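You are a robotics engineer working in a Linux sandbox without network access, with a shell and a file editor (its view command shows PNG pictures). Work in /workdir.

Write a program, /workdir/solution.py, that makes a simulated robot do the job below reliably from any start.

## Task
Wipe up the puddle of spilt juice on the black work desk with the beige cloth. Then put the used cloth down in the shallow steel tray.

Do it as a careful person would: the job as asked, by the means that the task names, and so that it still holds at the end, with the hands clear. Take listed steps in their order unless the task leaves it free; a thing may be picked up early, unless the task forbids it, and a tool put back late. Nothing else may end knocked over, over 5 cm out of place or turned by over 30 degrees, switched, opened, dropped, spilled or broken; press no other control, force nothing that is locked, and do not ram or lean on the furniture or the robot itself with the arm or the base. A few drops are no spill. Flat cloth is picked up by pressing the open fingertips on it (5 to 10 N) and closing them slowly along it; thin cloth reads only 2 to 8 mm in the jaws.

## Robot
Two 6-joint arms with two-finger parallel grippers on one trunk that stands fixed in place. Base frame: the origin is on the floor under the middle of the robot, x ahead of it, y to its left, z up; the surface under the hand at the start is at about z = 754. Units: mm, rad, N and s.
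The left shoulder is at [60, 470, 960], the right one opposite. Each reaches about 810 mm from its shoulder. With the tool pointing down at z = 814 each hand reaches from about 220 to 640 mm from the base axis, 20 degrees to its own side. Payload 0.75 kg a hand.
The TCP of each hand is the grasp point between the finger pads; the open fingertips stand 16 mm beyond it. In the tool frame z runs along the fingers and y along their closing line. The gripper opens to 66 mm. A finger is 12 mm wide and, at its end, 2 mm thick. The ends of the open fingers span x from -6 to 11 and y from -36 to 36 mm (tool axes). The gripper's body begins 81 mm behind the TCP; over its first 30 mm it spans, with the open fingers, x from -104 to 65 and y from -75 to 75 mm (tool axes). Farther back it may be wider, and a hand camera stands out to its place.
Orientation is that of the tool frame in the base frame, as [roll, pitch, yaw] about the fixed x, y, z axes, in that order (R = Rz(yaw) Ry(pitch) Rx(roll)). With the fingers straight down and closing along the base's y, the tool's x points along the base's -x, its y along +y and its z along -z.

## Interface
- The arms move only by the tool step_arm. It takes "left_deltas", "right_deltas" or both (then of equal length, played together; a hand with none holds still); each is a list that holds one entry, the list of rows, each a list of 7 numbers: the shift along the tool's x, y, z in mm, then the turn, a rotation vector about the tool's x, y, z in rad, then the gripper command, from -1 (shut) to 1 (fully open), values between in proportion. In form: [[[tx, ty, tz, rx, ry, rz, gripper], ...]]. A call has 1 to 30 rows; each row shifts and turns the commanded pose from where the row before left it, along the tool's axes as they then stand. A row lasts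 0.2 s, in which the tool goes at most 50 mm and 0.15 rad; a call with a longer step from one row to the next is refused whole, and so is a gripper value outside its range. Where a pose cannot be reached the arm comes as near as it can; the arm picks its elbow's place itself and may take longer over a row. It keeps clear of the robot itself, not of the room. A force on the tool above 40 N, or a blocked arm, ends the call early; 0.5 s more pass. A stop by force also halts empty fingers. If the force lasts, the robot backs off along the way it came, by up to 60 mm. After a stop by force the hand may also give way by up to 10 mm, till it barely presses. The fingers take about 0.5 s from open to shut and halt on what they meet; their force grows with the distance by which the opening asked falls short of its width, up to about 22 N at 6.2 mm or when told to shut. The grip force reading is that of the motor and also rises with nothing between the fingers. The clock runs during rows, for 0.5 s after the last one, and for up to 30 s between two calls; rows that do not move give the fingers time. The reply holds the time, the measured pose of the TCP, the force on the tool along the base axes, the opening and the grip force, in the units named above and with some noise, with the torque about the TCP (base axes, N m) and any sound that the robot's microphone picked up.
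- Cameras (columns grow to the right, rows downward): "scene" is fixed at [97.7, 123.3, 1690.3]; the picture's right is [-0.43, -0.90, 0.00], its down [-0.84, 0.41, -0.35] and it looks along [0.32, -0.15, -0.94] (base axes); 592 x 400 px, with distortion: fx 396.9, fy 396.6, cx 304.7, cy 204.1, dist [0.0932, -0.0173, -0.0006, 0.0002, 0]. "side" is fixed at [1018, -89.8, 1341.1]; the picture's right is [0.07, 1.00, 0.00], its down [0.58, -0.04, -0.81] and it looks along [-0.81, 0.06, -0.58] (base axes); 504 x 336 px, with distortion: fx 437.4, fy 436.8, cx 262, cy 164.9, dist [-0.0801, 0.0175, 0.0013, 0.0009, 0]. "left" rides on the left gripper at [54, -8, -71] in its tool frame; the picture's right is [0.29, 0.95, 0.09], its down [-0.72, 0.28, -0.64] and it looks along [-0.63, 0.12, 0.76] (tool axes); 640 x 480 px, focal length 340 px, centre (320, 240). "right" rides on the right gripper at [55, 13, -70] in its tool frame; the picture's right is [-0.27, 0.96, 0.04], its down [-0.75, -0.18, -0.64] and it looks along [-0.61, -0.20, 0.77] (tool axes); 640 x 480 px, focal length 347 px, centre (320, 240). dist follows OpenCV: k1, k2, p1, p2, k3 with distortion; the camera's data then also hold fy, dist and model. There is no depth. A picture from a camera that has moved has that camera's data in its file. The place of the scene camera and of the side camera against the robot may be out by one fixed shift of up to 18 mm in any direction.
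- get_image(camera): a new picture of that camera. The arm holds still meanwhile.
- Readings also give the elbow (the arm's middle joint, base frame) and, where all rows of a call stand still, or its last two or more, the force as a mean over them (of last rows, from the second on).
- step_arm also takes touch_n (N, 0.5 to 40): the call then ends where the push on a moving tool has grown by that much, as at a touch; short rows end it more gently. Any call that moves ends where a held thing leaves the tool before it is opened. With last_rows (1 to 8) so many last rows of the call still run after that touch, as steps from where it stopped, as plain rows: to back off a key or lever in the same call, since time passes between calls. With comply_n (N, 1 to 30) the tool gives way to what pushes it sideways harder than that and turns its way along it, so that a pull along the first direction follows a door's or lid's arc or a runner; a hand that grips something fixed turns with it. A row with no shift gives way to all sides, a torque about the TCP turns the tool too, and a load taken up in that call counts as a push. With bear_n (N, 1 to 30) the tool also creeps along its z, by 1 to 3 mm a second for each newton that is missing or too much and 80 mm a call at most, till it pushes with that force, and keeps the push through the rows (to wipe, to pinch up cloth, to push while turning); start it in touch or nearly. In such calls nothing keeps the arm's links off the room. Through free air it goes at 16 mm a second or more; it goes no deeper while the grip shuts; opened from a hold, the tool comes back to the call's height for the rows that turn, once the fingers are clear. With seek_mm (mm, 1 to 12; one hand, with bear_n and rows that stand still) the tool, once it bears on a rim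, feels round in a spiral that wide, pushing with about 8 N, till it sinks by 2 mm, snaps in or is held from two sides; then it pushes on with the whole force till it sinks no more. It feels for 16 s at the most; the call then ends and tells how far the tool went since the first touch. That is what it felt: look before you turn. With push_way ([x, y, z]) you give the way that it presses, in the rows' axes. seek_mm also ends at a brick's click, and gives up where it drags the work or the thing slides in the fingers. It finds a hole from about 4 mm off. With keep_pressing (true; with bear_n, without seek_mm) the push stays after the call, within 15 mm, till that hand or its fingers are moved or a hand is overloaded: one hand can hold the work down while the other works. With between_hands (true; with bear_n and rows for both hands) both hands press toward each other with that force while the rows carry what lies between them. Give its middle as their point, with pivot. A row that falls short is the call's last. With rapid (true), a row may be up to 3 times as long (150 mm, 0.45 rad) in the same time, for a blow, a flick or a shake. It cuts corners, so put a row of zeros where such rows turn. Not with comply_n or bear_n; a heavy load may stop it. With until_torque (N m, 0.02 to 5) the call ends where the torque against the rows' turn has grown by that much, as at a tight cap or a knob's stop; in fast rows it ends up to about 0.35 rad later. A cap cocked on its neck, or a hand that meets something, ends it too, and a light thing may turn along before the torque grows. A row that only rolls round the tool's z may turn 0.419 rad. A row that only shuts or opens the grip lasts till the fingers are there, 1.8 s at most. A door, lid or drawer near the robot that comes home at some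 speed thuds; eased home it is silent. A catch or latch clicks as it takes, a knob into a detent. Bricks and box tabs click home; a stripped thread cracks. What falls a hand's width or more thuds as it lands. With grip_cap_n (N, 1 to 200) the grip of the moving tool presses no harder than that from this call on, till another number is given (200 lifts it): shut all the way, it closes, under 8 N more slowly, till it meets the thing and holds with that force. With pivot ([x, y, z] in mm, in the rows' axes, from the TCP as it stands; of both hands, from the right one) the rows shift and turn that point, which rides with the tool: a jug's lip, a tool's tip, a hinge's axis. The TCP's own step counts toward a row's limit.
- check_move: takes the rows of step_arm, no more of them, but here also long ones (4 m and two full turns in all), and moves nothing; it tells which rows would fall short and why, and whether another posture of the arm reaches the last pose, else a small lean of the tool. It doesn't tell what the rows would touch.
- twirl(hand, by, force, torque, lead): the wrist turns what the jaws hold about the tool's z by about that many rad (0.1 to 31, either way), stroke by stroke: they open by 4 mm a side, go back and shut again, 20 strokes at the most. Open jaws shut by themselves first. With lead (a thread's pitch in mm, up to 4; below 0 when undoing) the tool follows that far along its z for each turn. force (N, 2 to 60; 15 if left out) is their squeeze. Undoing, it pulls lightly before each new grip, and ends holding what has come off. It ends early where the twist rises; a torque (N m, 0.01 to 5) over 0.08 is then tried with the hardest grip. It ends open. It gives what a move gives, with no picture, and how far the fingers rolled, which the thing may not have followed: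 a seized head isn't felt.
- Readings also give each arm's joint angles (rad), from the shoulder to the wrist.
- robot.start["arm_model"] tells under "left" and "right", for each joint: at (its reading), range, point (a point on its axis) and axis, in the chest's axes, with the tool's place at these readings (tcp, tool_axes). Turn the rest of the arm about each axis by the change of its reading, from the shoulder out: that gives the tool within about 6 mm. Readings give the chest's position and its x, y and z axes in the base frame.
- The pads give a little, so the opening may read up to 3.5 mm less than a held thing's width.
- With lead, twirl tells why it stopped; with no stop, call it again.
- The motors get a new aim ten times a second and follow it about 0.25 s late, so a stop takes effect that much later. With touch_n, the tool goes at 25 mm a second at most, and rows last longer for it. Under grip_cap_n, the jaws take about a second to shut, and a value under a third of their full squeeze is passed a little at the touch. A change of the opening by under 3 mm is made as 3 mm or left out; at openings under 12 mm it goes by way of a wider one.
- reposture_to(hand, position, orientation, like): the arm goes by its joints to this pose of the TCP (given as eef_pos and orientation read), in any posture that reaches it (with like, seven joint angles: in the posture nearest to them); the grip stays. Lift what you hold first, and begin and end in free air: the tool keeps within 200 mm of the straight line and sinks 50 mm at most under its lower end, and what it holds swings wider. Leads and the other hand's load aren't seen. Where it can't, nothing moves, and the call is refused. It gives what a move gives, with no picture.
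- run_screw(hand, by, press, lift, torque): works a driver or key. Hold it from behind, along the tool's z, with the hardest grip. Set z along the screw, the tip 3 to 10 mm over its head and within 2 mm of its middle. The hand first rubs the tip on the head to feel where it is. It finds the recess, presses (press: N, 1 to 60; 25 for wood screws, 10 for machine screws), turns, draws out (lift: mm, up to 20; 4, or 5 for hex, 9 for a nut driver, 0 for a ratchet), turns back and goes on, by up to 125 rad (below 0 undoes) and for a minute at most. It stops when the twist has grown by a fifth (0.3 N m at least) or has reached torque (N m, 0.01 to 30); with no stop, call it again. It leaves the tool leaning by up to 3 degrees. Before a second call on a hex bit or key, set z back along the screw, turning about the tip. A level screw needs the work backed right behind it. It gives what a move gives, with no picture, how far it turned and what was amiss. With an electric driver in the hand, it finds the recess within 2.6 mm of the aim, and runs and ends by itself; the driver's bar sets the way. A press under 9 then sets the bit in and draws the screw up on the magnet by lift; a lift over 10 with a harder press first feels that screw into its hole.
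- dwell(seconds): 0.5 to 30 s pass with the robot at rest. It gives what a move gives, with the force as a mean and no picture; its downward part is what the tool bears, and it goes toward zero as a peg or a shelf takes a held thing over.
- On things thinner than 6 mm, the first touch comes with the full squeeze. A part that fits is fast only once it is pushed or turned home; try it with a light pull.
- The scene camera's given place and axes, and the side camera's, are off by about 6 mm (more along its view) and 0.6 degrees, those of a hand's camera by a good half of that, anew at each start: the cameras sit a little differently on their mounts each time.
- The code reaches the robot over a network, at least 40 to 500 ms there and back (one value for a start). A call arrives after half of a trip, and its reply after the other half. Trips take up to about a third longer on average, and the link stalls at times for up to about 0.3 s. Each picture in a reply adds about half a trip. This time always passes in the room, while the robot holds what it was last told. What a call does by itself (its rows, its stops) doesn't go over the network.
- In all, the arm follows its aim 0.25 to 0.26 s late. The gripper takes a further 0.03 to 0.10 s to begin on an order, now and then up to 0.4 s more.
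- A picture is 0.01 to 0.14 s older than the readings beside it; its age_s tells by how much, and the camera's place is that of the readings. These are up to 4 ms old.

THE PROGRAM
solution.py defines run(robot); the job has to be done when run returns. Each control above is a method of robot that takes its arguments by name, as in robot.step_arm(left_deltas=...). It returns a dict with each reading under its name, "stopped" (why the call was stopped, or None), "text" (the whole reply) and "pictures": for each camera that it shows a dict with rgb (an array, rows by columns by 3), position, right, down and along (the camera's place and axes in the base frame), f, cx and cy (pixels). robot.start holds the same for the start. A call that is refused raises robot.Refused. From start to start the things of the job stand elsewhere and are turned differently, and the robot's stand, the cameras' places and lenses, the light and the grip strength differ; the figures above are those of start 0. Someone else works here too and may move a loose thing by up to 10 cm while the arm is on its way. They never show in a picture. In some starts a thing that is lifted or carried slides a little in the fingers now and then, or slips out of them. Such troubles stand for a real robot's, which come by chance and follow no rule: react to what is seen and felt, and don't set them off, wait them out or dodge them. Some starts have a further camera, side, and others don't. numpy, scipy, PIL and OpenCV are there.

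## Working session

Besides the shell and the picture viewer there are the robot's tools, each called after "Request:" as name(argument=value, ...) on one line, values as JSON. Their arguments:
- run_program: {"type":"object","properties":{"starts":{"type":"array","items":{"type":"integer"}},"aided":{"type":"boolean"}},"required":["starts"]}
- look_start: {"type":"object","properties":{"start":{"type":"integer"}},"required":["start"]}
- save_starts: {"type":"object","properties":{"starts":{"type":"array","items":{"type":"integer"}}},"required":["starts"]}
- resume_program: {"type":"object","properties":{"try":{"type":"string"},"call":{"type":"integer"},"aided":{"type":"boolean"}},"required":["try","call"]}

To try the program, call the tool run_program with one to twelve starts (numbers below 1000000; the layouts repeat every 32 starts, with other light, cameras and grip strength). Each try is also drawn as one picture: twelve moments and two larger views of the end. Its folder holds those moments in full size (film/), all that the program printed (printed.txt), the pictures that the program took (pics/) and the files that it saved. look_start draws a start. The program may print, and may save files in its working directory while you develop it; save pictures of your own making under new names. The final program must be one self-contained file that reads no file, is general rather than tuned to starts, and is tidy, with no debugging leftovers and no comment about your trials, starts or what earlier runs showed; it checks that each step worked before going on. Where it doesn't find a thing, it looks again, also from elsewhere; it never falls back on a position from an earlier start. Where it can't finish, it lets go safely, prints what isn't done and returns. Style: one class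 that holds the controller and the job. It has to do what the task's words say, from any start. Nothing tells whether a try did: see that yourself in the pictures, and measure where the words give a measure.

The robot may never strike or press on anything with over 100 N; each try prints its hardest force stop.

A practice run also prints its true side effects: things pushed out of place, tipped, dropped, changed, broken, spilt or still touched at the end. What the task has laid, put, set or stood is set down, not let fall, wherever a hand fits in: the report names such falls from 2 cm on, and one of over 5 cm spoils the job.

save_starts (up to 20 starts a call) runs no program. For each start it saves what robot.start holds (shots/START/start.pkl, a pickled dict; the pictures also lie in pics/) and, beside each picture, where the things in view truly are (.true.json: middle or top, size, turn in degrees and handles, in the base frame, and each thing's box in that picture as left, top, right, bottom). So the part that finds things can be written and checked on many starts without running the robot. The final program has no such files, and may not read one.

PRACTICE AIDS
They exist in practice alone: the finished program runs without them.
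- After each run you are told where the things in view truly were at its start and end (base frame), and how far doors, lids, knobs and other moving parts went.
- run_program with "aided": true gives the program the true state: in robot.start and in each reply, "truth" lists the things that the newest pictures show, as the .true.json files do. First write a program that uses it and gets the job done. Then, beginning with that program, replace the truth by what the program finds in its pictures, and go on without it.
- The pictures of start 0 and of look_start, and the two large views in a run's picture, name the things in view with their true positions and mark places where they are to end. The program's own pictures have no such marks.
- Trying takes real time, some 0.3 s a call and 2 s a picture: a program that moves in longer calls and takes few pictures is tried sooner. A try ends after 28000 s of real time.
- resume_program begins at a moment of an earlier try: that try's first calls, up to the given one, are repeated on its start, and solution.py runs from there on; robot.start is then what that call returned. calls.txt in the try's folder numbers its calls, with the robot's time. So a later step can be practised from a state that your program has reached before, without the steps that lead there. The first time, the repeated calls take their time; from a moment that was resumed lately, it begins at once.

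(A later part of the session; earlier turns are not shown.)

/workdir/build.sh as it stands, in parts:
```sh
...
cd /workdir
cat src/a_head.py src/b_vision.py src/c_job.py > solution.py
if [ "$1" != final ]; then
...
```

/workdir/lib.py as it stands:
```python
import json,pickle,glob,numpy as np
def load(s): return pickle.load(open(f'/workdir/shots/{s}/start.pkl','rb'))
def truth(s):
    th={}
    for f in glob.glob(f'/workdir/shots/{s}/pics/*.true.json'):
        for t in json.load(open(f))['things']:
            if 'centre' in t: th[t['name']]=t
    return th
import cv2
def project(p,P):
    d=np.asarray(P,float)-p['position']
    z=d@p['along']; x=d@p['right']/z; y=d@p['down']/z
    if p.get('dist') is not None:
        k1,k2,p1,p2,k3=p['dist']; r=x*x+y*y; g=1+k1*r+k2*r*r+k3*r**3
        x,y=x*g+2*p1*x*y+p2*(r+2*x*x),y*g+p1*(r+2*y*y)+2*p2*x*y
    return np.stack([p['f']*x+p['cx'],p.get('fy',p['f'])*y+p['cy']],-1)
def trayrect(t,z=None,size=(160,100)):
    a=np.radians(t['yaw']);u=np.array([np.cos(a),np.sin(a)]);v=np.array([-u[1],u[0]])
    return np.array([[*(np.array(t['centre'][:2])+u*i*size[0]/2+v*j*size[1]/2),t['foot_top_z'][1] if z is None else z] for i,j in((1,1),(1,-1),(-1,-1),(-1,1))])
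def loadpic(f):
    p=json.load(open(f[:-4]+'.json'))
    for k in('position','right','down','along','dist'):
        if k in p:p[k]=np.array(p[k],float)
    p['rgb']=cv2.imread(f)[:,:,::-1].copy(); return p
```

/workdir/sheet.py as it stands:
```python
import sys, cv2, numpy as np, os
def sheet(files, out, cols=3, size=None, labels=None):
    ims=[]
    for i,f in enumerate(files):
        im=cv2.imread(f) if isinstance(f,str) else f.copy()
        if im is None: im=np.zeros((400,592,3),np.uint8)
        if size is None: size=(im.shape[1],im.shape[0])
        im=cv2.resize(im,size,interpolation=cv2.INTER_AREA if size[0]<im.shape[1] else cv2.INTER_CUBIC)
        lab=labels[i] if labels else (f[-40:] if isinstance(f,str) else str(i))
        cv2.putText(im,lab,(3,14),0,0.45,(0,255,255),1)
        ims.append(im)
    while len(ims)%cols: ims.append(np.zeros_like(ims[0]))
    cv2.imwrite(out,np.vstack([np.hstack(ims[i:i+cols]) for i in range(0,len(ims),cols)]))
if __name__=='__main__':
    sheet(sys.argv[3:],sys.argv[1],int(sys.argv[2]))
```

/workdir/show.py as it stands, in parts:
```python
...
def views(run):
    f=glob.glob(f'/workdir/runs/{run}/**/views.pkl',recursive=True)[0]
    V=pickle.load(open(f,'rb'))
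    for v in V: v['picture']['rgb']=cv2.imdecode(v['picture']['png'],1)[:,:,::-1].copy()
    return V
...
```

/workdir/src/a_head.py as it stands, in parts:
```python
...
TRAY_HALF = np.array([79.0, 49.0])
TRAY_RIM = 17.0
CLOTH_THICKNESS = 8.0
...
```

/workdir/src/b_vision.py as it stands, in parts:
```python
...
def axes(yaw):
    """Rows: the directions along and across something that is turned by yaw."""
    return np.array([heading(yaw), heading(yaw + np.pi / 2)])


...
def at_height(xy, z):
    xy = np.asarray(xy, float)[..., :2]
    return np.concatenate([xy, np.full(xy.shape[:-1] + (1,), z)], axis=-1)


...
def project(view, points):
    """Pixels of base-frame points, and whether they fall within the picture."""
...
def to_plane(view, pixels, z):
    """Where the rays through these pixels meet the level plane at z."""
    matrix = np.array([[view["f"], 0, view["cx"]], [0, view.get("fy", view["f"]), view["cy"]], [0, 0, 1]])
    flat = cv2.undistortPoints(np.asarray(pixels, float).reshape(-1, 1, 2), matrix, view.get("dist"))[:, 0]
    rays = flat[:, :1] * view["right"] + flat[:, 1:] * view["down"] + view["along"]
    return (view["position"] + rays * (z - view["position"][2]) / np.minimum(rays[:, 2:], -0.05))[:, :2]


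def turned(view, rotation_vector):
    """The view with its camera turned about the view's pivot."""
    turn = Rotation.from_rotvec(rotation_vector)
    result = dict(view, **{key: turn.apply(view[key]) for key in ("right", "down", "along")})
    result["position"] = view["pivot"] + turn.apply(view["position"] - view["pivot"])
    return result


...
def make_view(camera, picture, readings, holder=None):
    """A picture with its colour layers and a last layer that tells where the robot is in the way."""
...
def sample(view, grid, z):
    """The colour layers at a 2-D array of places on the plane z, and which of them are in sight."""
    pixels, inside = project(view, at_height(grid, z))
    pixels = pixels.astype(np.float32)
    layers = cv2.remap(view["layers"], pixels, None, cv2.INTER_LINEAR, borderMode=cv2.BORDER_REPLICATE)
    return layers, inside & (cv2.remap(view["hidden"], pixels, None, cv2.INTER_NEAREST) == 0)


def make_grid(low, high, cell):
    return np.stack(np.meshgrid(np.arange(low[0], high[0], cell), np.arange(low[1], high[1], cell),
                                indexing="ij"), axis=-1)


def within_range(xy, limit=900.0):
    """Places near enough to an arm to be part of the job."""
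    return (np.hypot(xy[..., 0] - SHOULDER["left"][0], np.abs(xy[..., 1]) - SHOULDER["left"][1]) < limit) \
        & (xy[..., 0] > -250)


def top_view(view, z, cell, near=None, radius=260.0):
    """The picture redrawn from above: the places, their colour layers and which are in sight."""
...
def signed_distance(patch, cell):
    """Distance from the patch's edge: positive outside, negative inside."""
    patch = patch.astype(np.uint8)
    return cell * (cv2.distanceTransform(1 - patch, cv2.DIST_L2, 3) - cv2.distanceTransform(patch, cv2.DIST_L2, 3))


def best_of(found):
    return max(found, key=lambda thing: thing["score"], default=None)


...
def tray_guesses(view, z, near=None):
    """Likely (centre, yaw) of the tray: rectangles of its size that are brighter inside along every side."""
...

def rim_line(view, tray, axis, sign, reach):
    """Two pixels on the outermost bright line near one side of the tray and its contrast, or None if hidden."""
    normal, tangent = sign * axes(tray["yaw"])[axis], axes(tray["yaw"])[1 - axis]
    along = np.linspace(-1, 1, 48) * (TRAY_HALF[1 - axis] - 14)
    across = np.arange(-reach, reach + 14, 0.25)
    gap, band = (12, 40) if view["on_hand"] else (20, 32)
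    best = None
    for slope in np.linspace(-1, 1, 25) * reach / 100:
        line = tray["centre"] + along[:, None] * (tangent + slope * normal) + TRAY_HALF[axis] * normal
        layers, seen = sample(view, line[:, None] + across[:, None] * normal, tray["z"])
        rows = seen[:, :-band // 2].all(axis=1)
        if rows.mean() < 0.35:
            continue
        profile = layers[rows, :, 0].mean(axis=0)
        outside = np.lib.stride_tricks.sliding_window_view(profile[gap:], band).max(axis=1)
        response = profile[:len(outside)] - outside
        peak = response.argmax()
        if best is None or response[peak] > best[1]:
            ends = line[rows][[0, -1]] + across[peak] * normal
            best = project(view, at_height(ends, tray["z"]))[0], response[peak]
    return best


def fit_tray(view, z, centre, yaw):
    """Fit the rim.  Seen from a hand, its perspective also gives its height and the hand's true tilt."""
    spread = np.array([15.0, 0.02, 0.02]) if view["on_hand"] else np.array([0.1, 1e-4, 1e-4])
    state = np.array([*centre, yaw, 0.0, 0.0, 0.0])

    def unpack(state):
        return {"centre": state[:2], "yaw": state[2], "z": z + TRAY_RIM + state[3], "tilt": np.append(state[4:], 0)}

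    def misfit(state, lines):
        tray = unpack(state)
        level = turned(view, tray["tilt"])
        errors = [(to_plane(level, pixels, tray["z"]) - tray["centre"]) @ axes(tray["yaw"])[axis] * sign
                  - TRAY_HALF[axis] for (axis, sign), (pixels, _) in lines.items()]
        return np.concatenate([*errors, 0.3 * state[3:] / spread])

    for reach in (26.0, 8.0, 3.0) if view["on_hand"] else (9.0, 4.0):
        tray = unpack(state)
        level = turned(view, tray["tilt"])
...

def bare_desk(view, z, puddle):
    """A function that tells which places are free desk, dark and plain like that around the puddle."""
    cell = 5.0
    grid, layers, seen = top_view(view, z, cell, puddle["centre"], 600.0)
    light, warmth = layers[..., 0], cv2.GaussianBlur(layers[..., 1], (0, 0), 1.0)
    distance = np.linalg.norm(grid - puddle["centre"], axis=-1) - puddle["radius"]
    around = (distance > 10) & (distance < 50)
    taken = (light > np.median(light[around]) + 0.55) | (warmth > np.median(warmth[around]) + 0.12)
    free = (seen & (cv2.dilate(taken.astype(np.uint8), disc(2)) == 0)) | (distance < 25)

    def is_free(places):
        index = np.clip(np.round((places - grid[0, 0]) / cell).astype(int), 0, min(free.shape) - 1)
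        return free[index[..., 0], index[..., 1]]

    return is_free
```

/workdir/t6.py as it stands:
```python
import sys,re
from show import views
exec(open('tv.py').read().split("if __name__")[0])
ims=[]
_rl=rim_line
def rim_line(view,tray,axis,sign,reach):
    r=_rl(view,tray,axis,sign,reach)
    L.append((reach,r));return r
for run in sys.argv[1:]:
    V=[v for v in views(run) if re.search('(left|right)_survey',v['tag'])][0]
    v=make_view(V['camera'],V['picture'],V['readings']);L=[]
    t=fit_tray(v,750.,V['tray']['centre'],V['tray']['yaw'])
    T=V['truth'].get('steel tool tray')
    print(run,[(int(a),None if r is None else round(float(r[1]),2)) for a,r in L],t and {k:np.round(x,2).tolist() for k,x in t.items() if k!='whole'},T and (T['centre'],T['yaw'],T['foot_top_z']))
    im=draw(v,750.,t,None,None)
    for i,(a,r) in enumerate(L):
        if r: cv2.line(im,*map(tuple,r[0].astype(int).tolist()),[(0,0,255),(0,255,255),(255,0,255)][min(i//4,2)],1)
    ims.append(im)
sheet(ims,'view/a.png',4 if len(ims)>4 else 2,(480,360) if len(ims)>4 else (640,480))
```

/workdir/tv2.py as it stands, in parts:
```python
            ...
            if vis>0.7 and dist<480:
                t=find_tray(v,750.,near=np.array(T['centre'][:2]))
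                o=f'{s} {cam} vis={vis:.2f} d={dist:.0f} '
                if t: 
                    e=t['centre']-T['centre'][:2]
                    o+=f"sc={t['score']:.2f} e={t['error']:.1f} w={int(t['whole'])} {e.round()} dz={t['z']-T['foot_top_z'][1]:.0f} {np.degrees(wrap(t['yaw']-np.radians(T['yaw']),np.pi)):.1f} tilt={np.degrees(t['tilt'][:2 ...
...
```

View /workdir/view/b.png

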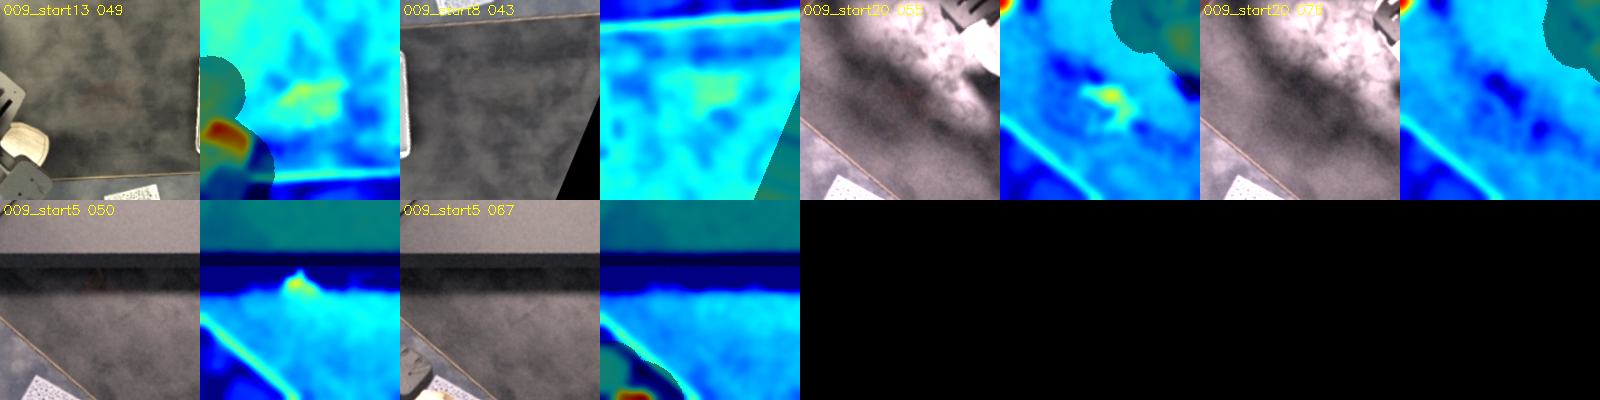

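View /workdir/view/a.png

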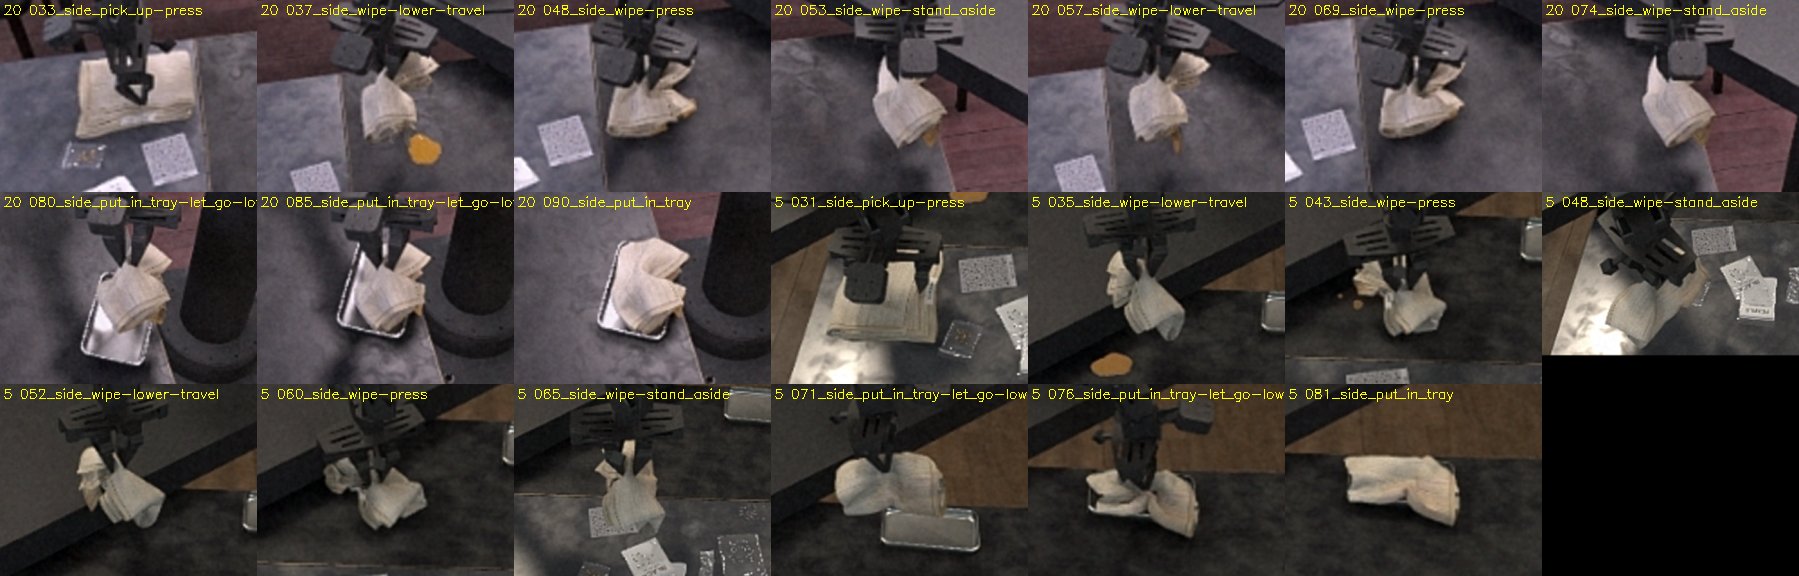

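```bash
cd /workdir && cut -c1-170 runs/009_start5/log.txt | grep -v "look\|locate\|tie " | sed -n '4,22p;30,46p'; sed -n '10,16p' runs/009_start5/calls.txt | cut -c1-600; grep -n "def run" -A48 runs/005_start0/solution.py | cut -c1-160
```

```text
  choose right <(11424, 6)> <(11424,)> reach the tray -> [339.8, 44.6, 805.0, 0.77, 0.08, 0.24]
    #6 t=10.4 r [326.7, 25.2, 891.2] [44.0, 4.0, 13.0] e=[1.3, -5.5, -3.8] F=[-9.1, -18.5, -1.5] w=66.1
    #7 t=11.7 r [328.2, 29.0, 853.0] [44.0, 4.0, 14.0] e=[2.8, -1.7, 3.0] F=[2.6, 2.6, 5.5] w=66.1
    #8 t=13.1 r [327.0, 30.9, 824.6] [44.0, 4.0, 14.0] e=[4.4, -1.6, 2.6] F=[1.6, 2.5, 5.1] w=66.1
  choose right <(496, 6)> <(496,)> see the puddle -> [200.1, -303.5, 815.0, 0.9, 0.0, 0.0]
    #10 t=15.2 r [323.1, 25.8, 867.4] [44.0, 3.0, 11.0] e=[0.5, -6.7, -27.6] F=[1.0, 0.0, -8.9] w=66.1
    #11 t=17.8 r [201.7, -303.5, 894.1] [51.0, -0.0, -0.0] e=[1.6, -0.0, -0.9] F=[7.6, 10.8, -3.6] w=66.1
    #12 t=19.1 r [202.1, -304.0, 855.5] [51.0, -0.0, 1.0] e=[2.0, -0.5, 15.5] F=[-0.5, 1.9, 7.7] w=66.1
    #13 t=20.1 r [202.0, -304.1, 855.4] [51.0, -0.0, 1.0] e=[3.9, -1.1, 55.9] F=[-1.4, 1.5, 8.6] w=66.1
  survey -> None ties=[('r', [10.0, 17.5])] desk=750.0
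pick_up t=20.1 cpu=1.4
  choose right <(5760, 6)> <(5760,)> pinch the cloth -> [326.33, -474.49, 772.0, 5.59, 0.0, 0.0]
    #15 t=22.4 r [196.6, -307.8, 939.7] [51.0, -0.0, -1.0] e=[-1.5, -4.8, 44.7] F=[2.9, 1.4, -9.6] w=66.1
    #16 t=25.7 r [323.0, -475.8, 946.6] [-40.0, 1.0, 0.0] e=[-3.3, -1.3, 51.6] F=[-11.2, 0.6, -2.3] w=66.1
    #17 t=27.3 r [329.8, -477.6, 884.1] [-40.0, 1.0, 1.0] e=[3.5, -3.1, 57.1] F=[1.2, 0.8, 7.1] w=66.1
    #18 t=29.9 r [328.6, -472.6, 801.6] [-40.0, 0.0, 0.0] e=[5.7, -1.2, 56.7] F=[2.3, -0.6, 6.9] w=66.1
    #20 t=31.3 r [328.0, -472.5, 799.3] [-40.0, 0.0, 0.0] e=[5.1, -1.1, 56.9] F=[0.2, 1.1, 7.5] w=66.1
    #21 t=32.2 r [328.5, -472.4, 796.8] [-40.0, 0.0, 0.0] e=[5.6, -1.0, 56.9] F=[2.0, -0.9, 7.6] w=66.1
    #22 t=33.3 r [328.1, -472.6, 793.2] [-40.0, 0.0, 0.0] e=[5.2, -1.2, 55.8] F=[2.0, -1.7, 6.5] w=66.1
    #30 t=41.5 r [329.9, -471.5, 776.1] [-40.0, 0.0, 0.0] e=[7.0, -0.1, 58.7] F=[0.9, -0.6, 17.7] w=66.1
    #32 t=45.5 r [330.1, -471.8, 776.0] [-40.0, 0.0, 1.0] e=[7.2, -0.4, 58.6] F=[-6.3, -1.0, 15.7] w=12.5
    #33 t=48.1 r [319.4, -473.0, 939.3] [-40.0, -1.0, -2.0] e=[-3.5, -1.6, 44.3] F=[1.6, -1.2, -9.9] w=11.8
  pick_up -> None ties=[('r', [10.0, 17.5])] desk=750.0
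wipe t=48.1 cpu=1.6
  choose right <(8928, 6)> <(8928,)> wipe -> [242.3, -268.55, 772.0, 2.8, 0.0, 0.05]
    #34 t=54.4 r [260.7, -226.6, 948.0] [159.0, -1.0, 2.0] e=[1.7, -5.2, 53.0] F=[-7.8, -10.7, -4.4] w=11.0
    #36 t=56.4 r [263.5, -223.4, 875.0] [160.0, -1.0, 2.0] e=[4.5, -2.0, 58.0] F=[0.6, 1.7, 6.5] w=11.0
    #37 t=59.0 r [262.2, -219.7, 792.7] [160.0, -0.0, 3.0] e=[7.6, -0.2, 58.7] F=[1.6, 2.5, 7.2] w=11.0
    #38 t=60.0 r [262.5, -219.4, 789.6] [160.0, -0.0, 3.0] e=[7.9, 0.1, 58.1] F=[2.5, 1.3, 7.8] w=11.0
    #39 t=61.0 r [262.8, -219.5, 787.4] [160.0, -0.0, 3.0] e=[8.2, -0.0, 58.4] F=[2.6, 1.2, 8.2] w=11.0
    #40 t=62.0 r [263.1, -218.8, 785.0] [160.0, -0.0, 3.0] e=[8.5, 0.7, 58.5] F=[1.2, 0.2, 10.7] w=11.0
    #41 t=63.1 r [263.8, -218.1, 783.8] [160.0, -1.0, 2.0] e=[9.2, 1.4, 59.8] F=[0.9, 0.7, 13.9] w=11.0
    #42 t=64.1 r [264.3, -217.6, 783.3] [160.0, -1.0, 3.0] e=[9.7, 1.9, 61.8] F=[3.0, 0.3, 15.7] w=11.0
    #44 t=71.4 r [260.5, -227.8, 779.2] [161.0, -0.0, 3.0] e=[22.0, 39.0, 57.7] F=[2.7, 10.5, 10.9] w=11.0
    #45 t=77.2 r [244.7, -271.8, 779.7] [161.0, -0.0, 3.0] e=[6.2, -5.0, 58.2] F=[-7.6, -11.1, 12.8] w=11.0
  choose right <(189, 6)> <(189,)> stand aside -> [516.11, -529.73, 895.0, 1.83, 0.02, 0.07]
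10 15.2 s step_arm
11 17.8 s step_arm
12 19.1 s step_arm
13 20.1 s step_arm
14 20.4 s get_image
15 22.4 s step_arm
16 25.7 s step_arm
42:def run(robot):
43-    h='right'
44-    robot.start.update(robot.step_arm(right_deltas=[[[0,0,0,0,0,0,-1]]*1]))
45-    x=X(robot); x.g[h]=-1.
46-    p=np.array([330.,-153,754])
47-    R=frame(h,p,0,0.87-0.0)
48-    x.cmd[h]=(p+[0,80,154],R)
49-    def inspect():
50-        x.move(h,[*x.cmd[h][0][:2],900],step=25)
51-        x.move(h,[330,-400,900],step=30)
52-        x.pic('scene','side')
53-    inspect()
54-    for z,n in ((27,2),(10,2),(-5,2)):
55-        x.move(h,p+[0,-70,130],step=30)
56-        x.move(h,p+[0,-70,z],step=15)
57-        for i in range(n):
58-            x.move(h,p+[0,70*(-1)**i,z],step=12)
59-        x.pic('side')
60-        inspect()
```

```bash
cd /workdir && cat > t9.py <<'EOF'
import sys,re
from show import views,crop
exec(open('tv.py').read().split("if __name__")[0])
ims=[];labs=[]
for run in sys.argv[1:]:
    for V in views(run):
        if re.search('(left|right)_pick_up$',V['tag']):
            v=make_view(V['camera'],V['picture'],V['readings']);c=V['cloth'];off=V['ties'][0][2]
            g,l,seen=top_view(v,758.,2.5,c['centre']+off,180)
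            px=project(v,at_height(g,758))[0].astype(np.float32)
            rgb=cv2.remap(v['rgb'],px,None,1)[:,:,::-1]*seen[...,None]
            m=np.zeros(seen.shape,np.uint8);i=np.round((c['places']+off-g[0,0])/2.5).astype(int);m[i[:,0],i[:,1]]=1
            rgb=rgb.astype(np.uint8).copy();cv2.drawContours(rgb,cv2.findContours(m,0,1)[0],-1,(0,255,0),1)
            J=lambda a:cv2.applyColorMap(np.clip(a*255,0,255).astype(np.uint8),cv2.COLORMAP_JET)*seen[...,None]
            ims.append(np.vstack([rgb,J((l[...,0]-3)/2.6),J((l[...,1]+.3)/.9)]).astype(np.uint8));labs.append(run+' '+V['tag'][:3])
sheet(ims,'view/a.png',6,(260,780),labs)
EOF
python3 t9.py 009_start13 009_start8 009_start20 009_start5
```

```text
(no output)
```

View /workdir/view/a.png

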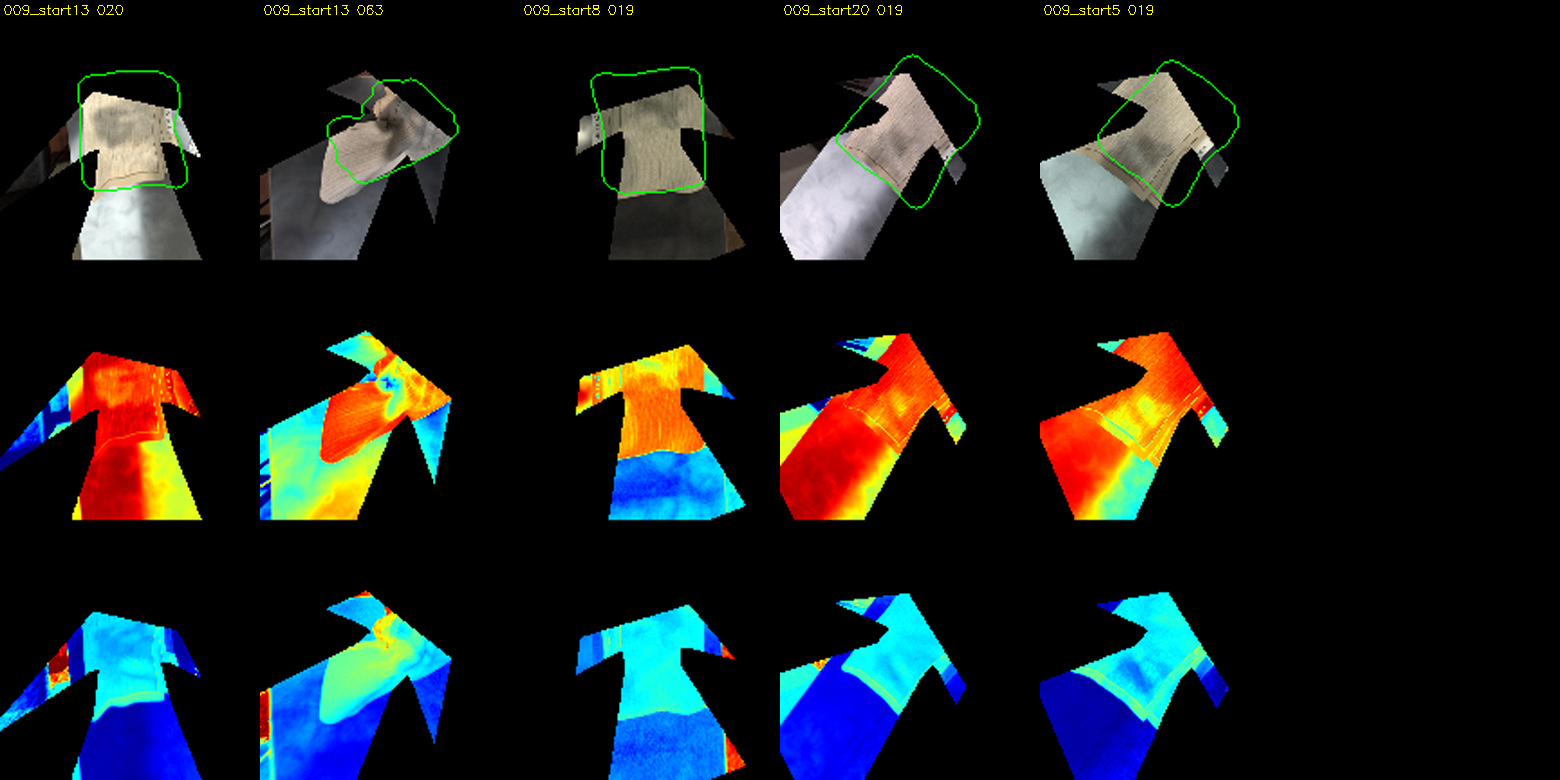

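```bash
cd /workdir && python3 - <<'EOF'
s=open('src/b_vision.py').read()
a=s.index('def rim_line');b=s.index('def bare_desk')
s=s[:a]+'''def rim_line(view, tray, axis, sign, reach):
    """Two pixels on the outermost thin bright line near one side of the tray and its contrast; None if hidden."""
    normal, tangent = sign * axes(tray["yaw"])[axis], axes(tray["yaw"])[1 - axis]
    along = np.arange(14 - TRAY_HALF[1 - axis], TRAY_HALF[1 - axis] - 13, 2.0)
    across = np.arange(-reach, reach + 13, 0.25)
    gap, band = (7, 45) if view["on_hand"] else (20, 32)
    found = []
    for slope in np.linspace(-1, 1, 25) * min(reach / 100, 0.14):
        line = tray["centre"] + along[:, None] * (tangent + slope * normal) + TRAY_HALF[axis] * normal
        layers, seen = sample(view, line[:, None] + across[:, None] * normal, tray["z"])
        in_sight = seen.sum(axis=0) >= 10
        if not in_sight[np.abs(across - 2) < reach / 2 + 2].all():
            continue
        shine = layers[..., 0] - np.maximum(layers[..., 1], 0)
        profile = np.where(in_sight, (shine * seen).sum(axis=0) / np.maximum(seen.sum(axis=0), 1), 0)
        outside = np.lib.stride_tricks.sliding_window_view(profile[gap:], band).max(axis=1)
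        contrast = (profile[:len(outside)] - outside) * in_sight[gap:][:len(outside)]
        merit = np.minimum(contrast, 0.3) * (1 + across[:len(outside)] / 60) + 0.04 * contrast
        peaks = np.flatnonzero(contrast == ndimage.maximum_filter1d(contrast, 21))
        peak = peaks[merit[peaks].argmax()]
        if seen[:, peak].any():
            found.append((merit[peak], contrast[peak], line[seen[:, peak]][[0, -1]] + across[peak] * normal))
    if not found:
        return None
    outermost = max(found, key=lambda entry: entry[0])[2].mean(axis=0)
    _, contrast, ends = max((entry for entry in found if abs((entry[2].mean(axis=0) - outermost) @ normal) < 3),
                            key=lambda entry: entry[1])
    return project(view, at_height(ends, tray["z"]))[0], contrast


def rim_lines(view, tray, reach):
    lines = {side: rim_line(view, tray, *side, reach) for side in itertools.product((0, 1), (1, -1))}
    return {side: line for side, line in lines.items() if line is not None}


def fit_tray(view, z, centre, yaw):
    """Fit the rim.  Seen from a hand, its perspective also gives its height and the hand's true tilt."""
    spread = np.array([15.0, 0.04, 0.04, 1e-4] if view["on_hand"] else [0.01, 1e-5, 1e-5, 0.02])
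    state = np.array([*centre, yaw, 0.0, 0.0, 0.0, 0.0])

    def unpack(state):
        return {"centre": state[:2], "yaw": state[2], "z": z + TRAY_RIM + state[3], "tilt": np.append(state[4:6], 0)}

    def misfit(state, lines):
        tray = unpack(state)
        level = turned(view, tray["tilt"])
        errors = [(to_plane(level, pixels, tray["z"]) - tray["centre"]) @ axes(tray["yaw"])[axis] * sign
                  - TRAY_HALF[axis] * (1 + state[6]) for (axis, sign), (pixels, _) in lines.items()]
        return np.concatenate([*errors, 0.4 * state[3:] / spread])

    for reach in (26.0, 10.0, 3.0) if view["on_hand"] else (9.0, 5.0):
        tray = unpack(state)
        lines = rim_lines(turned(view, tray["tilt"]), tray, reach)
        if len(lines) < 3:
            return None
        state = least_squares(misfit, state, args=(lines,), x_scale=[1, 1, 0.01, *spread]).x
    tray = unpack(state)
    local = make_grid(-TRAY_HALF - 24, TRAY_HALF + 24, 2.0)
    layers, seen = sample(turned(view, tray["tilt"]), tray["centre"] + local @ axes(tray["yaw"]), tray["z"])
    beyond = (np.abs(local) - TRAY_HALF).max(axis=-1)
    floor, around = seen & (beyond < -12), seen & (beyond > 8)
    if floor.sum() < 200 or around.sum() < 200:
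        return None
    brighter, warmer = (np.median(layers[floor], axis=0) - np.median(layers[around], axis=0))[:2]
    contrast = min(line[1] for line in lines.values())
    error = np.abs(misfit(state, lines)).max()
    tray["score"] = min(contrast, 0.6) + min(brighter, 0.6) + 0.3 * (len(lines) == 4) - 0.15 * error
    tray.update(error=error, whole=len(lines) == 4, dev=[contrast, brighter, warmer, state[6]])
    return tray if contrast > 0.12 and brighter > 0.05 and warmer < 0.2 and error < 3 else None


def find_tray(view, z, before=None):
    """The tray; if it was seen before, only that neighbourhood is searched."""
    if before is None:
        guesses = tray_guesses(view, z)
    else:
        guesses = [(before["centre"], before["yaw"])] + tray_guesses(view, z, before["centre"])
    fits = [fit_tray(view, z, centre, yaw) for centre, yaw in guesses]
    return best_of([tray for tray in fits if tray is not None and tray["score"] > 0.5 and within_range(tray["centre"])])


def find_stain(view, z, puddle, bare):
    """Juice that is left around the puddle's place, as a warm tint; its radius is 0 if the desk is clean."""
    cell = 2.5
    grid, layers, seen = top_view(view, z, cell, puddle["centre"], 150.0)
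    offsets = grid - puddle["centre"]
    distance = np.linalg.norm(offsets, axis=-1) - puddle["radius"]
    usable = seen & (bare(grid) | (distance < 35))
    inner, outer = usable & (distance < 60), usable & (distance > 40) & (distance < 100)
    if seen[distance < 15].mean() < 0.8 or outer.sum() < 500:
        return None
    weight = usable[..., None].astype(np.float32)
    smooth = cv2.GaussianBlur(layers * weight, (0, 0), 3.0) / (cv2.GaussianBlur(weight, (0, 0), 3.0)[..., None] + 1e-6)
    lighting = np.dstack([np.ones_like(distance), offsets, smooth[..., 0]])
    tint = smooth[..., 1] - lighting @ np.linalg.lstsq(lighting[outer], smooth[outer, 1], rcond=None)[0]
    stained = inner & (tint > max(0.035, 5 * np.median(np.abs(tint[outer]))))
    DEV.update(tint=tint * usable, noise=np.median(np.abs(tint[outer])), peak=tint[inner].max())
    if stained.sum() * cell ** 2 < 200:
        return {"centre": puddle["centre"], "radius": 0.0, "tint": 0.0}
    centre, radius = cv2.minEnclosingCircle(grid[stained].astype(np.float32))
    return {"centre": np.array(centre), "radius": radius, "tint": tint[stained].max()}


def cloth_slide(view, z, outline):
    """How far the cloth under a hand lies from the places in outline; None if no cloth shows there."""
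    cell, margin = 5.0, 22
    grid, layers, seen = top_view(view, z + CLOTH_THICKNESS, cell, outline.mean(axis=0))
    expected = np.zeros(seen.shape, np.float32)
    expected[tuple(np.clip(np.round((outline - grid[0, 0]) / cell).astype(int), 0, min(seen.shape) - 1).T)] = 1
    distance = signed_distance(expected, cell)
    core, around = seen & (distance < -15), seen & (distance > 10) & (distance < 80)
    if core.sum() < 20 or around.sum() < 20:
        return None
    light, warmth = np.moveaxis((layers - np.median(layers[core], axis=0))[..., :2], -1, 0)
    alike = (warmth > -0.08) & (warmth < 0.25) & (light > -0.7)
    if np.mean((warmth[around] < -0.08) | (light[around] < -0.7)) < 0.4:
        return None
    votes = np.where(seen, 2 * alike - 1, 0).astype(np.float32)
    fit = cv2.matchTemplate(votes, expected[margin:-margin, margin:-margin], cv2.TM_CCORR)
    slides = make_grid((-margin, -margin), (margin + 1, margin + 1), 1) * cell
    return slides.reshape(-1, 2)[(fit - 0.3 * np.linalg.norm(slides, axis=-1)).argmax()]


DEV = {}


'''+s[b:]
open('src/b_vision.py','w').write(s)
s=open('t6.py').read()
s=s.replace("t=fit_tray(v,750.,V['tray']['centre'],V['tray']['yaw'])","fit_tray(v,750.,V['tray']['centre'],V['tray']['yaw']);L0=L[:];t=find_tray(v,750.,V['tray']);L=L0")
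s=s.replace("[(int(a),None if r is None else round(float(r[1]),2)) for a,r in L]","[None if r is None else round(float(r[1]),1) for a,r in L]")
open('t6.py','w').write(s)
s=open('tv2.py').read()
s=s.replace("near=np.array(T['centre'][:2]))\n                o=f'{s} {cam} vis={vis:.2f} d={dist:.0f} '\n                if t","None)\n                o=f'{s} {cam} vis={vis:.2f} d={dist:.0f} '\n                if t")
open('tv2.py','w').write(s)
EOF
python3 t6.py 009_start13 009_start8 009_start20 009_start5; cp view/a.png view/b.png; python3 tv2.py tray | cut -d' ' -f1,5-
```

```text
009_start13 [0.3, None, 0.5, 0.3, 0.3, None, 0.7, 0.4, 0.3, None, 0.8, 0.3] {'centre': [402.52, 197.62], 'yaw': -1.6, 'z': 796.99, 'tilt': [-0.0, -0.02, 0.0], 'score': 0.51, 'error': 0.8, 'dev': [0.3, 0.33, -0.03, 0.0]} ([432.0, 159.0, 749.0], -3.0, [740.0, 758.0])
009_start8 [0.2, None, 0.8, 0.8, 0.4, None, 0.8, 0.9, 0.4, None, 0.8, 0.8] {'centre': [771.41, 340.56], 'yaw': 0.04, 'z': 778.56, 'tilt': [-0.01, -0.0, 0.0], 'score': 0.95, 'error': 0.31, 'dev': [0.4, 0.65, 0.03, 0.0]} None
009_start20 [None, 0.8, 1.0, 1.2, None, 0.7, 1.0, 1.2, None, 0.7, 1.0, 1.2] {'centre': [491.29, 25.19], 'yaw': -2.67, 'z': 761.31, 'tilt': [-0.01, -0.02, 0.0], 'score': 1.17, 'error': 0.2, 'dev': [0.73, 0.73, -0.01, -0.0]} ([486.0, 29.0, 752.0], 25.0, [743.0, 761.0])
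009_start5 [None, 0.4, 0.3, 0.7, None, 1.1, 0.5, 0.7, None, 1.2, 1.2, 0.7] {'centre': [344.96, 56.01], 'yaw': -2.33, 'z': 775.59, 'tilt': [0.01, 0.02, 0.0], 'score': 1.17, 'error': 0.23, 'dev': [1.09, 0.94, 0.06, 0.0]} ([343.0, 57.0, 764.0], 44.0, [755.0, 773.0])
0 sc=1.45 e=0.4 w=1 [-11.  -1.] dz=4 2.1 tilt=[ 2.  -0.8]
5 sc=1.18 e=0.1 w=0 [ 3. -4.] dz=-8 1.3 tilt=[-0.8 -0.1]
9 sc=1.16 e=0.2 w=0 [-3. -8.] dz=-3 0.5 tilt=[1.4 0.1]
10 sc=1.42 e=0.5 w=1 [-6.  0.] dz=-0 0.5 tilt=[ 2.9 -2.3]
13 sc=1.45 e=0.4 w=1 [ 1. -1.] dz=-5 1.5 tilt=[-0.7  0.9]
15 sc=0.98 e=0.5 w=0 [ 2. -0.] dz=7 2.6 tilt=[-3.1  1.3]
17 sc=1.43 e=0.5 w=1 [ 2. -3.] dz=-5 -3.6 tilt=[-1.5  2.6]
20 sc=1.44 e=0.2 w=1 [-2.  4.] dz=2 2.1 tilt=[0.5 1.1]
23 sc=0.91 e=1.4 w=1 [25. 19.] dz=25 -1.2 tilt=[ 6.9 -5.6]
25 sc=1.24 e=0.6 w=1 [10. -2.] dz=-4 -0.7 tilt=[-3.6 -0.2]
29 sc=1.42 e=0.5 w=1 [-6.  1.] dz=4 4.8 tilt=[-0.4  1.4]
32 sc=1.45 e=0.3 w=1 [-8. -0.] dz=-2 2.6 tilt=[ 1.9 -1.4]
35 sc=1.44 e=0.4 w=1 [-5.  4.] dz=-6 0.7 tilt=[ 0.6 -1.2]
40 sc=1.47 e=0.2 w=1 [-3. -5.] dz=-1 -2.4 tilt=[ 0.8 -1. ]
72 sc=1.44 e=0.4 w=1 [-3. -4.] dz=5 -2.2 tilt=[ 1.3 -1.5]
103 sc=1.17 e=0.2 w=0 [-10.  -4.] dz=1 0.8 tilt=[ 0.5 -0.9]
107 sc=1.36 e=0.9 w=1 [5. 8.] dz=-3 0.4 tilt=[ 1.2 -5.3]
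109 sc=1.31 e=1.2 w=1 [0. 6.] dz=-6 0.9 tilt=[0.2 1.7]
111 sc=1.37 e=0.3 w=1 [-0.  5.] dz=1 1.8 tilt=[-1.5  1.5]
115 sc=1.14 e=0.4 w=0 [ 7. -7.] dz=3 -2.6 tilt=[-1.7  2.3]
118 sc=1.46 e=0.3 w=1 [-6. -6.] dz=-3 4.2 tilt=[1.5 0.4]
119 sc=1.24 e=0.4 w=1 [-3. -6.] dz=-7 -0.1 tilt=[-0.5 -0.4]
121 sc=1.35 e=0.7 w=1 [13.  4.] dz=-5 -1.0 tilt=[-3.9 -0.3]
126 sc=1.45 e=0.3 w=1 [-1. -6.] dz=-2 -3.0 tilt=[1.1 2. ]
128 sc=1.45 e=0.3 w=1 [-11.   2.] dz=4 2.7 tilt=[ 1.8 -1.7]
131 sc=1.45 e=0.4 w=1 [5. 3.] dz=-3 0.9 tilt=[ 0.  -2.1]
```

View /workdir/view/b.png

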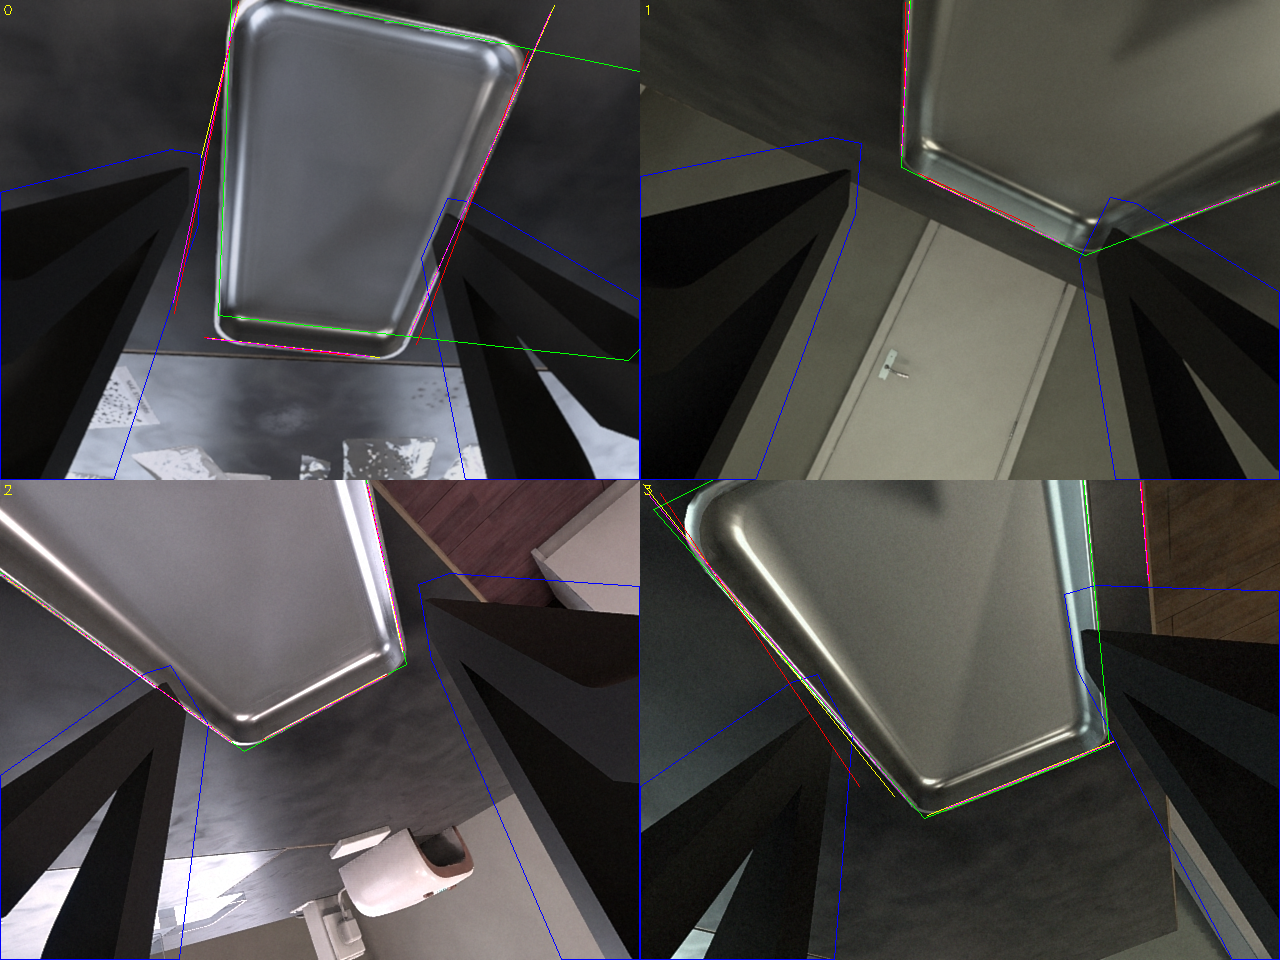

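```bash
cd /workdir && python3 - <<'EOF'
s=open('src/b_vision.py').read()
a=s.index('def rim_line(');b=s.index('def rim_lines')
s=s[:a]+'''def rim_line(view, tray, axis, sign, reach):
    """Two pixels on the outermost thin, bright, grey line near one side of the tray, and its contrast.

    None if that side is hidden.
    """
    normal, tangent = sign * axes(tray["yaw"])[axis], axes(tray["yaw"])[1 - axis]
    along = np.arange(14 - TRAY_HALF[1 - axis], TRAY_HALF[1 - axis] - 13, 2.0)
    across = np.arange(-reach, reach + 13, 0.25)
    gap, band = (9, 43) if view["on_hand"] else (21, 31)
    count = len(across) - gap - band
    best = None
    for slope in np.linspace(-1, 1, 29) * min(reach / 100, 0.14):
        line = tray["centre"] + along[:, None] * (tangent + slope * normal) + TRAY_HALF[axis] * normal
        layers, seen = sample(view, line[:, None] + across[:, None] * normal, tray["z"])
        clear = seen[:, :count] & seen[:, gap + 8:][:, :count]
        rows = clear.sum(axis=0)
        if rows[np.abs(across[:count]) < reach / 2].min() < 10:
            continue
        outside = cv2.dilate(layers[..., 0] * seen, np.ones((1, band), np.uint8))[:, gap + band // 2:][:, :count]
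        step = (layers[:, :count, 0] - 2 * np.maximum(layers[:, :count, 1] - 0.15, 0) - outside) * clear
        contrast = step.sum(axis=0) / np.maximum(rows, 10)
        support = np.clip(step, -0.1, 0.25).sum(axis=0) / np.maximum(rows, 10)
        merit = support * (1 + across[:count] / 70) + 0.04 * contrast
        peaks = np.flatnonzero((contrast == ndimage.maximum_filter1d(contrast, 17)) & (rows > 0))
        for peak in peaks:
            if best is None or merit[peak] > best[0]:
                best = merit[peak], line[clear[:, peak]][[0, -1]] + across[peak] * normal, contrast[peak]
    return None if best is None else (project(view, at_height(best[1], tray["z"]))[0], best[2])


'''+s[b:]
s=s.replace('tray["score"] > 0.5 and','tray["score"] > 0.6 and')
open('src/b_vision.py','w').write(s)
EOF
python3 t6.py 009_start13 009_start8 009_start20 009_start5; python3 tv2.py tray | cut -d' ' -f1,5- | awk '{printf "%s | ", $0} NR%2==0{print ""}' | sed 's/tilt=[^|]*//g'; python3 tv.py scene | cut -c1-150 | grep -v "^... tray sc=1.* NO\|^... tray sc=1.*BAD"
```

```text
009_start13 [0.3, None, 0.9, 1.1, 0.5, None, 1.0, 1.1, 0.5, 1.5, 1.0, 1.1] {'centre': [432.73, 158.26], 'yaw': -0.03, 'z': 752.66, 'tilt': [-0.01, 0.02, 0.0], 'score': 1.04, 'error': 0.38, 'dev': [0.48, 0.32, 0.02, -0.0]} ([432.0, 159.0, 749.0], -3.0, [740.0, 758.0])
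009_start8 [0.2, None, 0.7, 0.9, 0.5, None, 0.7, 0.9, 0.5, None, 0.7, 0.9] {'centre': [770.24, 340.83], 'yaw': -3.1, 'z': 778.39, 'tilt': [-0.01, 0.0, 0.0], 'score': 1.05, 'error': 0.3, 'dev': [0.49, 0.63, 0.02, 0.0]} None
009_start20 [None, 1.0, 1.0, 1.3, None, 0.9, 1.0, 1.3, None, 0.9, 1.0, 1.3] {'centre': [490.04, 23.34], 'yaw': -2.67, 'z': 760.45, 'tilt': [-0.02, -0.01, 0.0], 'score': 1.17, 'error': 0.18, 'dev': [0.94, 0.74, -0.01, -0.0]} ([486.0, 29.0, 752.0], 25.0, [743.0, 761.0])
009_start5 [None, 0.5, 1.2, 1.1, None, 1.2, 1.4, 1.1, None, 1.2, 1.4, 1.2] {'centre': [346.16, 56.44], 'yaw': -2.33, 'z': 774.48, 'tilt': [0.01, 0.02, 0.0], 'score': 1.17, 'error': 0.21, 'dev': [1.14, 0.95, 0.07, 0.0]} ([343.0, 57.0, 764.0], 44.0, [755.0, 773.0])
0 sc=1.41 e=0.6 w=1 [-10.   1.] dz=6 1.7 | 5 sc=1.19 e=0.0 w=0 [ 3. -2.] dz=-8 1.1 | 
9 sc=1.16 e=0.3 w=0 [-3. -7.] dz=-4 0.6 | 10 sc=1.42 e=0.5 w=1 [-5.  1.] dz=-1 0.4 | 
13 sc=1.44 e=0.4 w=1 [0. 1.] dz=-5 1.5 | 15 sc=0.95 e=0.6 w=0 [ 5. -2.] dz=8 2.7 | 
17 sc=1.44 e=0.4 w=1 [ 3. -1.] dz=-6 -3.7 | 20 sc=1.45 e=0.3 w=1 [-3.  4.] dz=-3 2.3 | 
23 sc=1.08 e=0.4 w=1 [ 7. -2.] dz=-8 -0.8 | 25 sc=1.25 e=0.7 w=1 [10. -3.] dz=-6 -0.7 | 
29 sc=1.44 e=0.4 w=1 [-7.  2.] dz=3 4.9 | 32 sc=1.45 e=0.3 w=1 [-7.  0.] dz=-4 2.4 | 
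35 sc=1.44 e=0.4 w=1 [-1.  6.] dz=-5 0.7 | 40 sc=1.46 e=0.3 w=1 [-3. -6.] dz=-2 -2.4 | 
72 sc=1.45 e=0.3 w=1 [-4. -4.] dz=3 -2.1 | 103 sc=1.16 e=0.2 w=0 [-9. -3.] dz=-1 0.8 | 
107 sc=1.37 e=0.9 w=1 [4. 6.] dz=-4 0.6 | 109 sc=1.45 e=0.3 w=1 [1. 4.] dz=-6 1.4 | 
111 sc=1.35 e=0.4 w=1 [-0.  3.] dz=-2 2.0 | 115 sc=1.13 e=0.5 w=0 [ 7. -7.] dz=1 -2.5 | 
118 sc=1.46 e=0.2 w=1 [-9. -6.] dz=-6 4.3 | 119 sc=1.33 e=0.3 w=1 [ 1. -8.] dz=-7 0.1 | 
121 sc=1.40 e=0.7 w=1 [13.  4.] dz=-6 -1.0 | 126 sc=1.45 e=0.3 w=1 [-1. -5.] dz=-3 -3.3 | 
128 sc=1.45 e=0.3 w=1 [-10.   1.] dz=3 2.7 | 131 sc=1.42 e=0.5 w=1 [2. 6.] dz=-5 0.5 | 
  0 tray sc=0.84 e=1.5 w=1 [439.  73.] -12.0 | cloth sc=2.35 w=1 [175. 158.] [6. 6.] | pud sc=3.46 w=1 r=34 [ 331. -155.] d=236 BAD
  2 NO TRAY | cloth sc=2.48 w=1 [165. 148.] [-7. 11.] | pud sc=2.51 w=0 r=25 [391. -94.] d=235 BAD
 18 NO TRAY | cloth sc=2.45 w=0 [178. 155.] [24.  7.] | pud sc=3.54 w=1 r=35 [398. -74.] d=236 BAD
103 NO TRAY | cloth sc=2.39 w=0 [170. 157.] [-7. 14.] | pud sc=3.47 w=1 r=35 [340. -42.] d=231 BAD
106 NO TRAY | cloth sc=2.36 w=0 [175. 157.] [23.  9.] | pud sc=3.52 w=1 r=35 [ 388. -111.] d=242 BAD
118 NO TRAY | cloth sc=2.35 w=0 [178. 158.] [30. -8.] | pud sc=3.55 w=1 r=35 [ 415. -116.] d=243 BAD
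121 NO TRAY | cloth sc=2.48 w=0 [175. 152.] [ 1. -3.] | pud sc=3.45 w=0 r=35 [ 419. -129.] d=235 BAD
131 NO TRAY | cloth sc=2.43 w=1 [170. 155.] [ -2. -12.] | pud sc=3.16 w=1 r=34 [409. -82.] d=232 BAD
[0.02170061 0.67586563 0.10608328 0.02140719] 20 of 80
```

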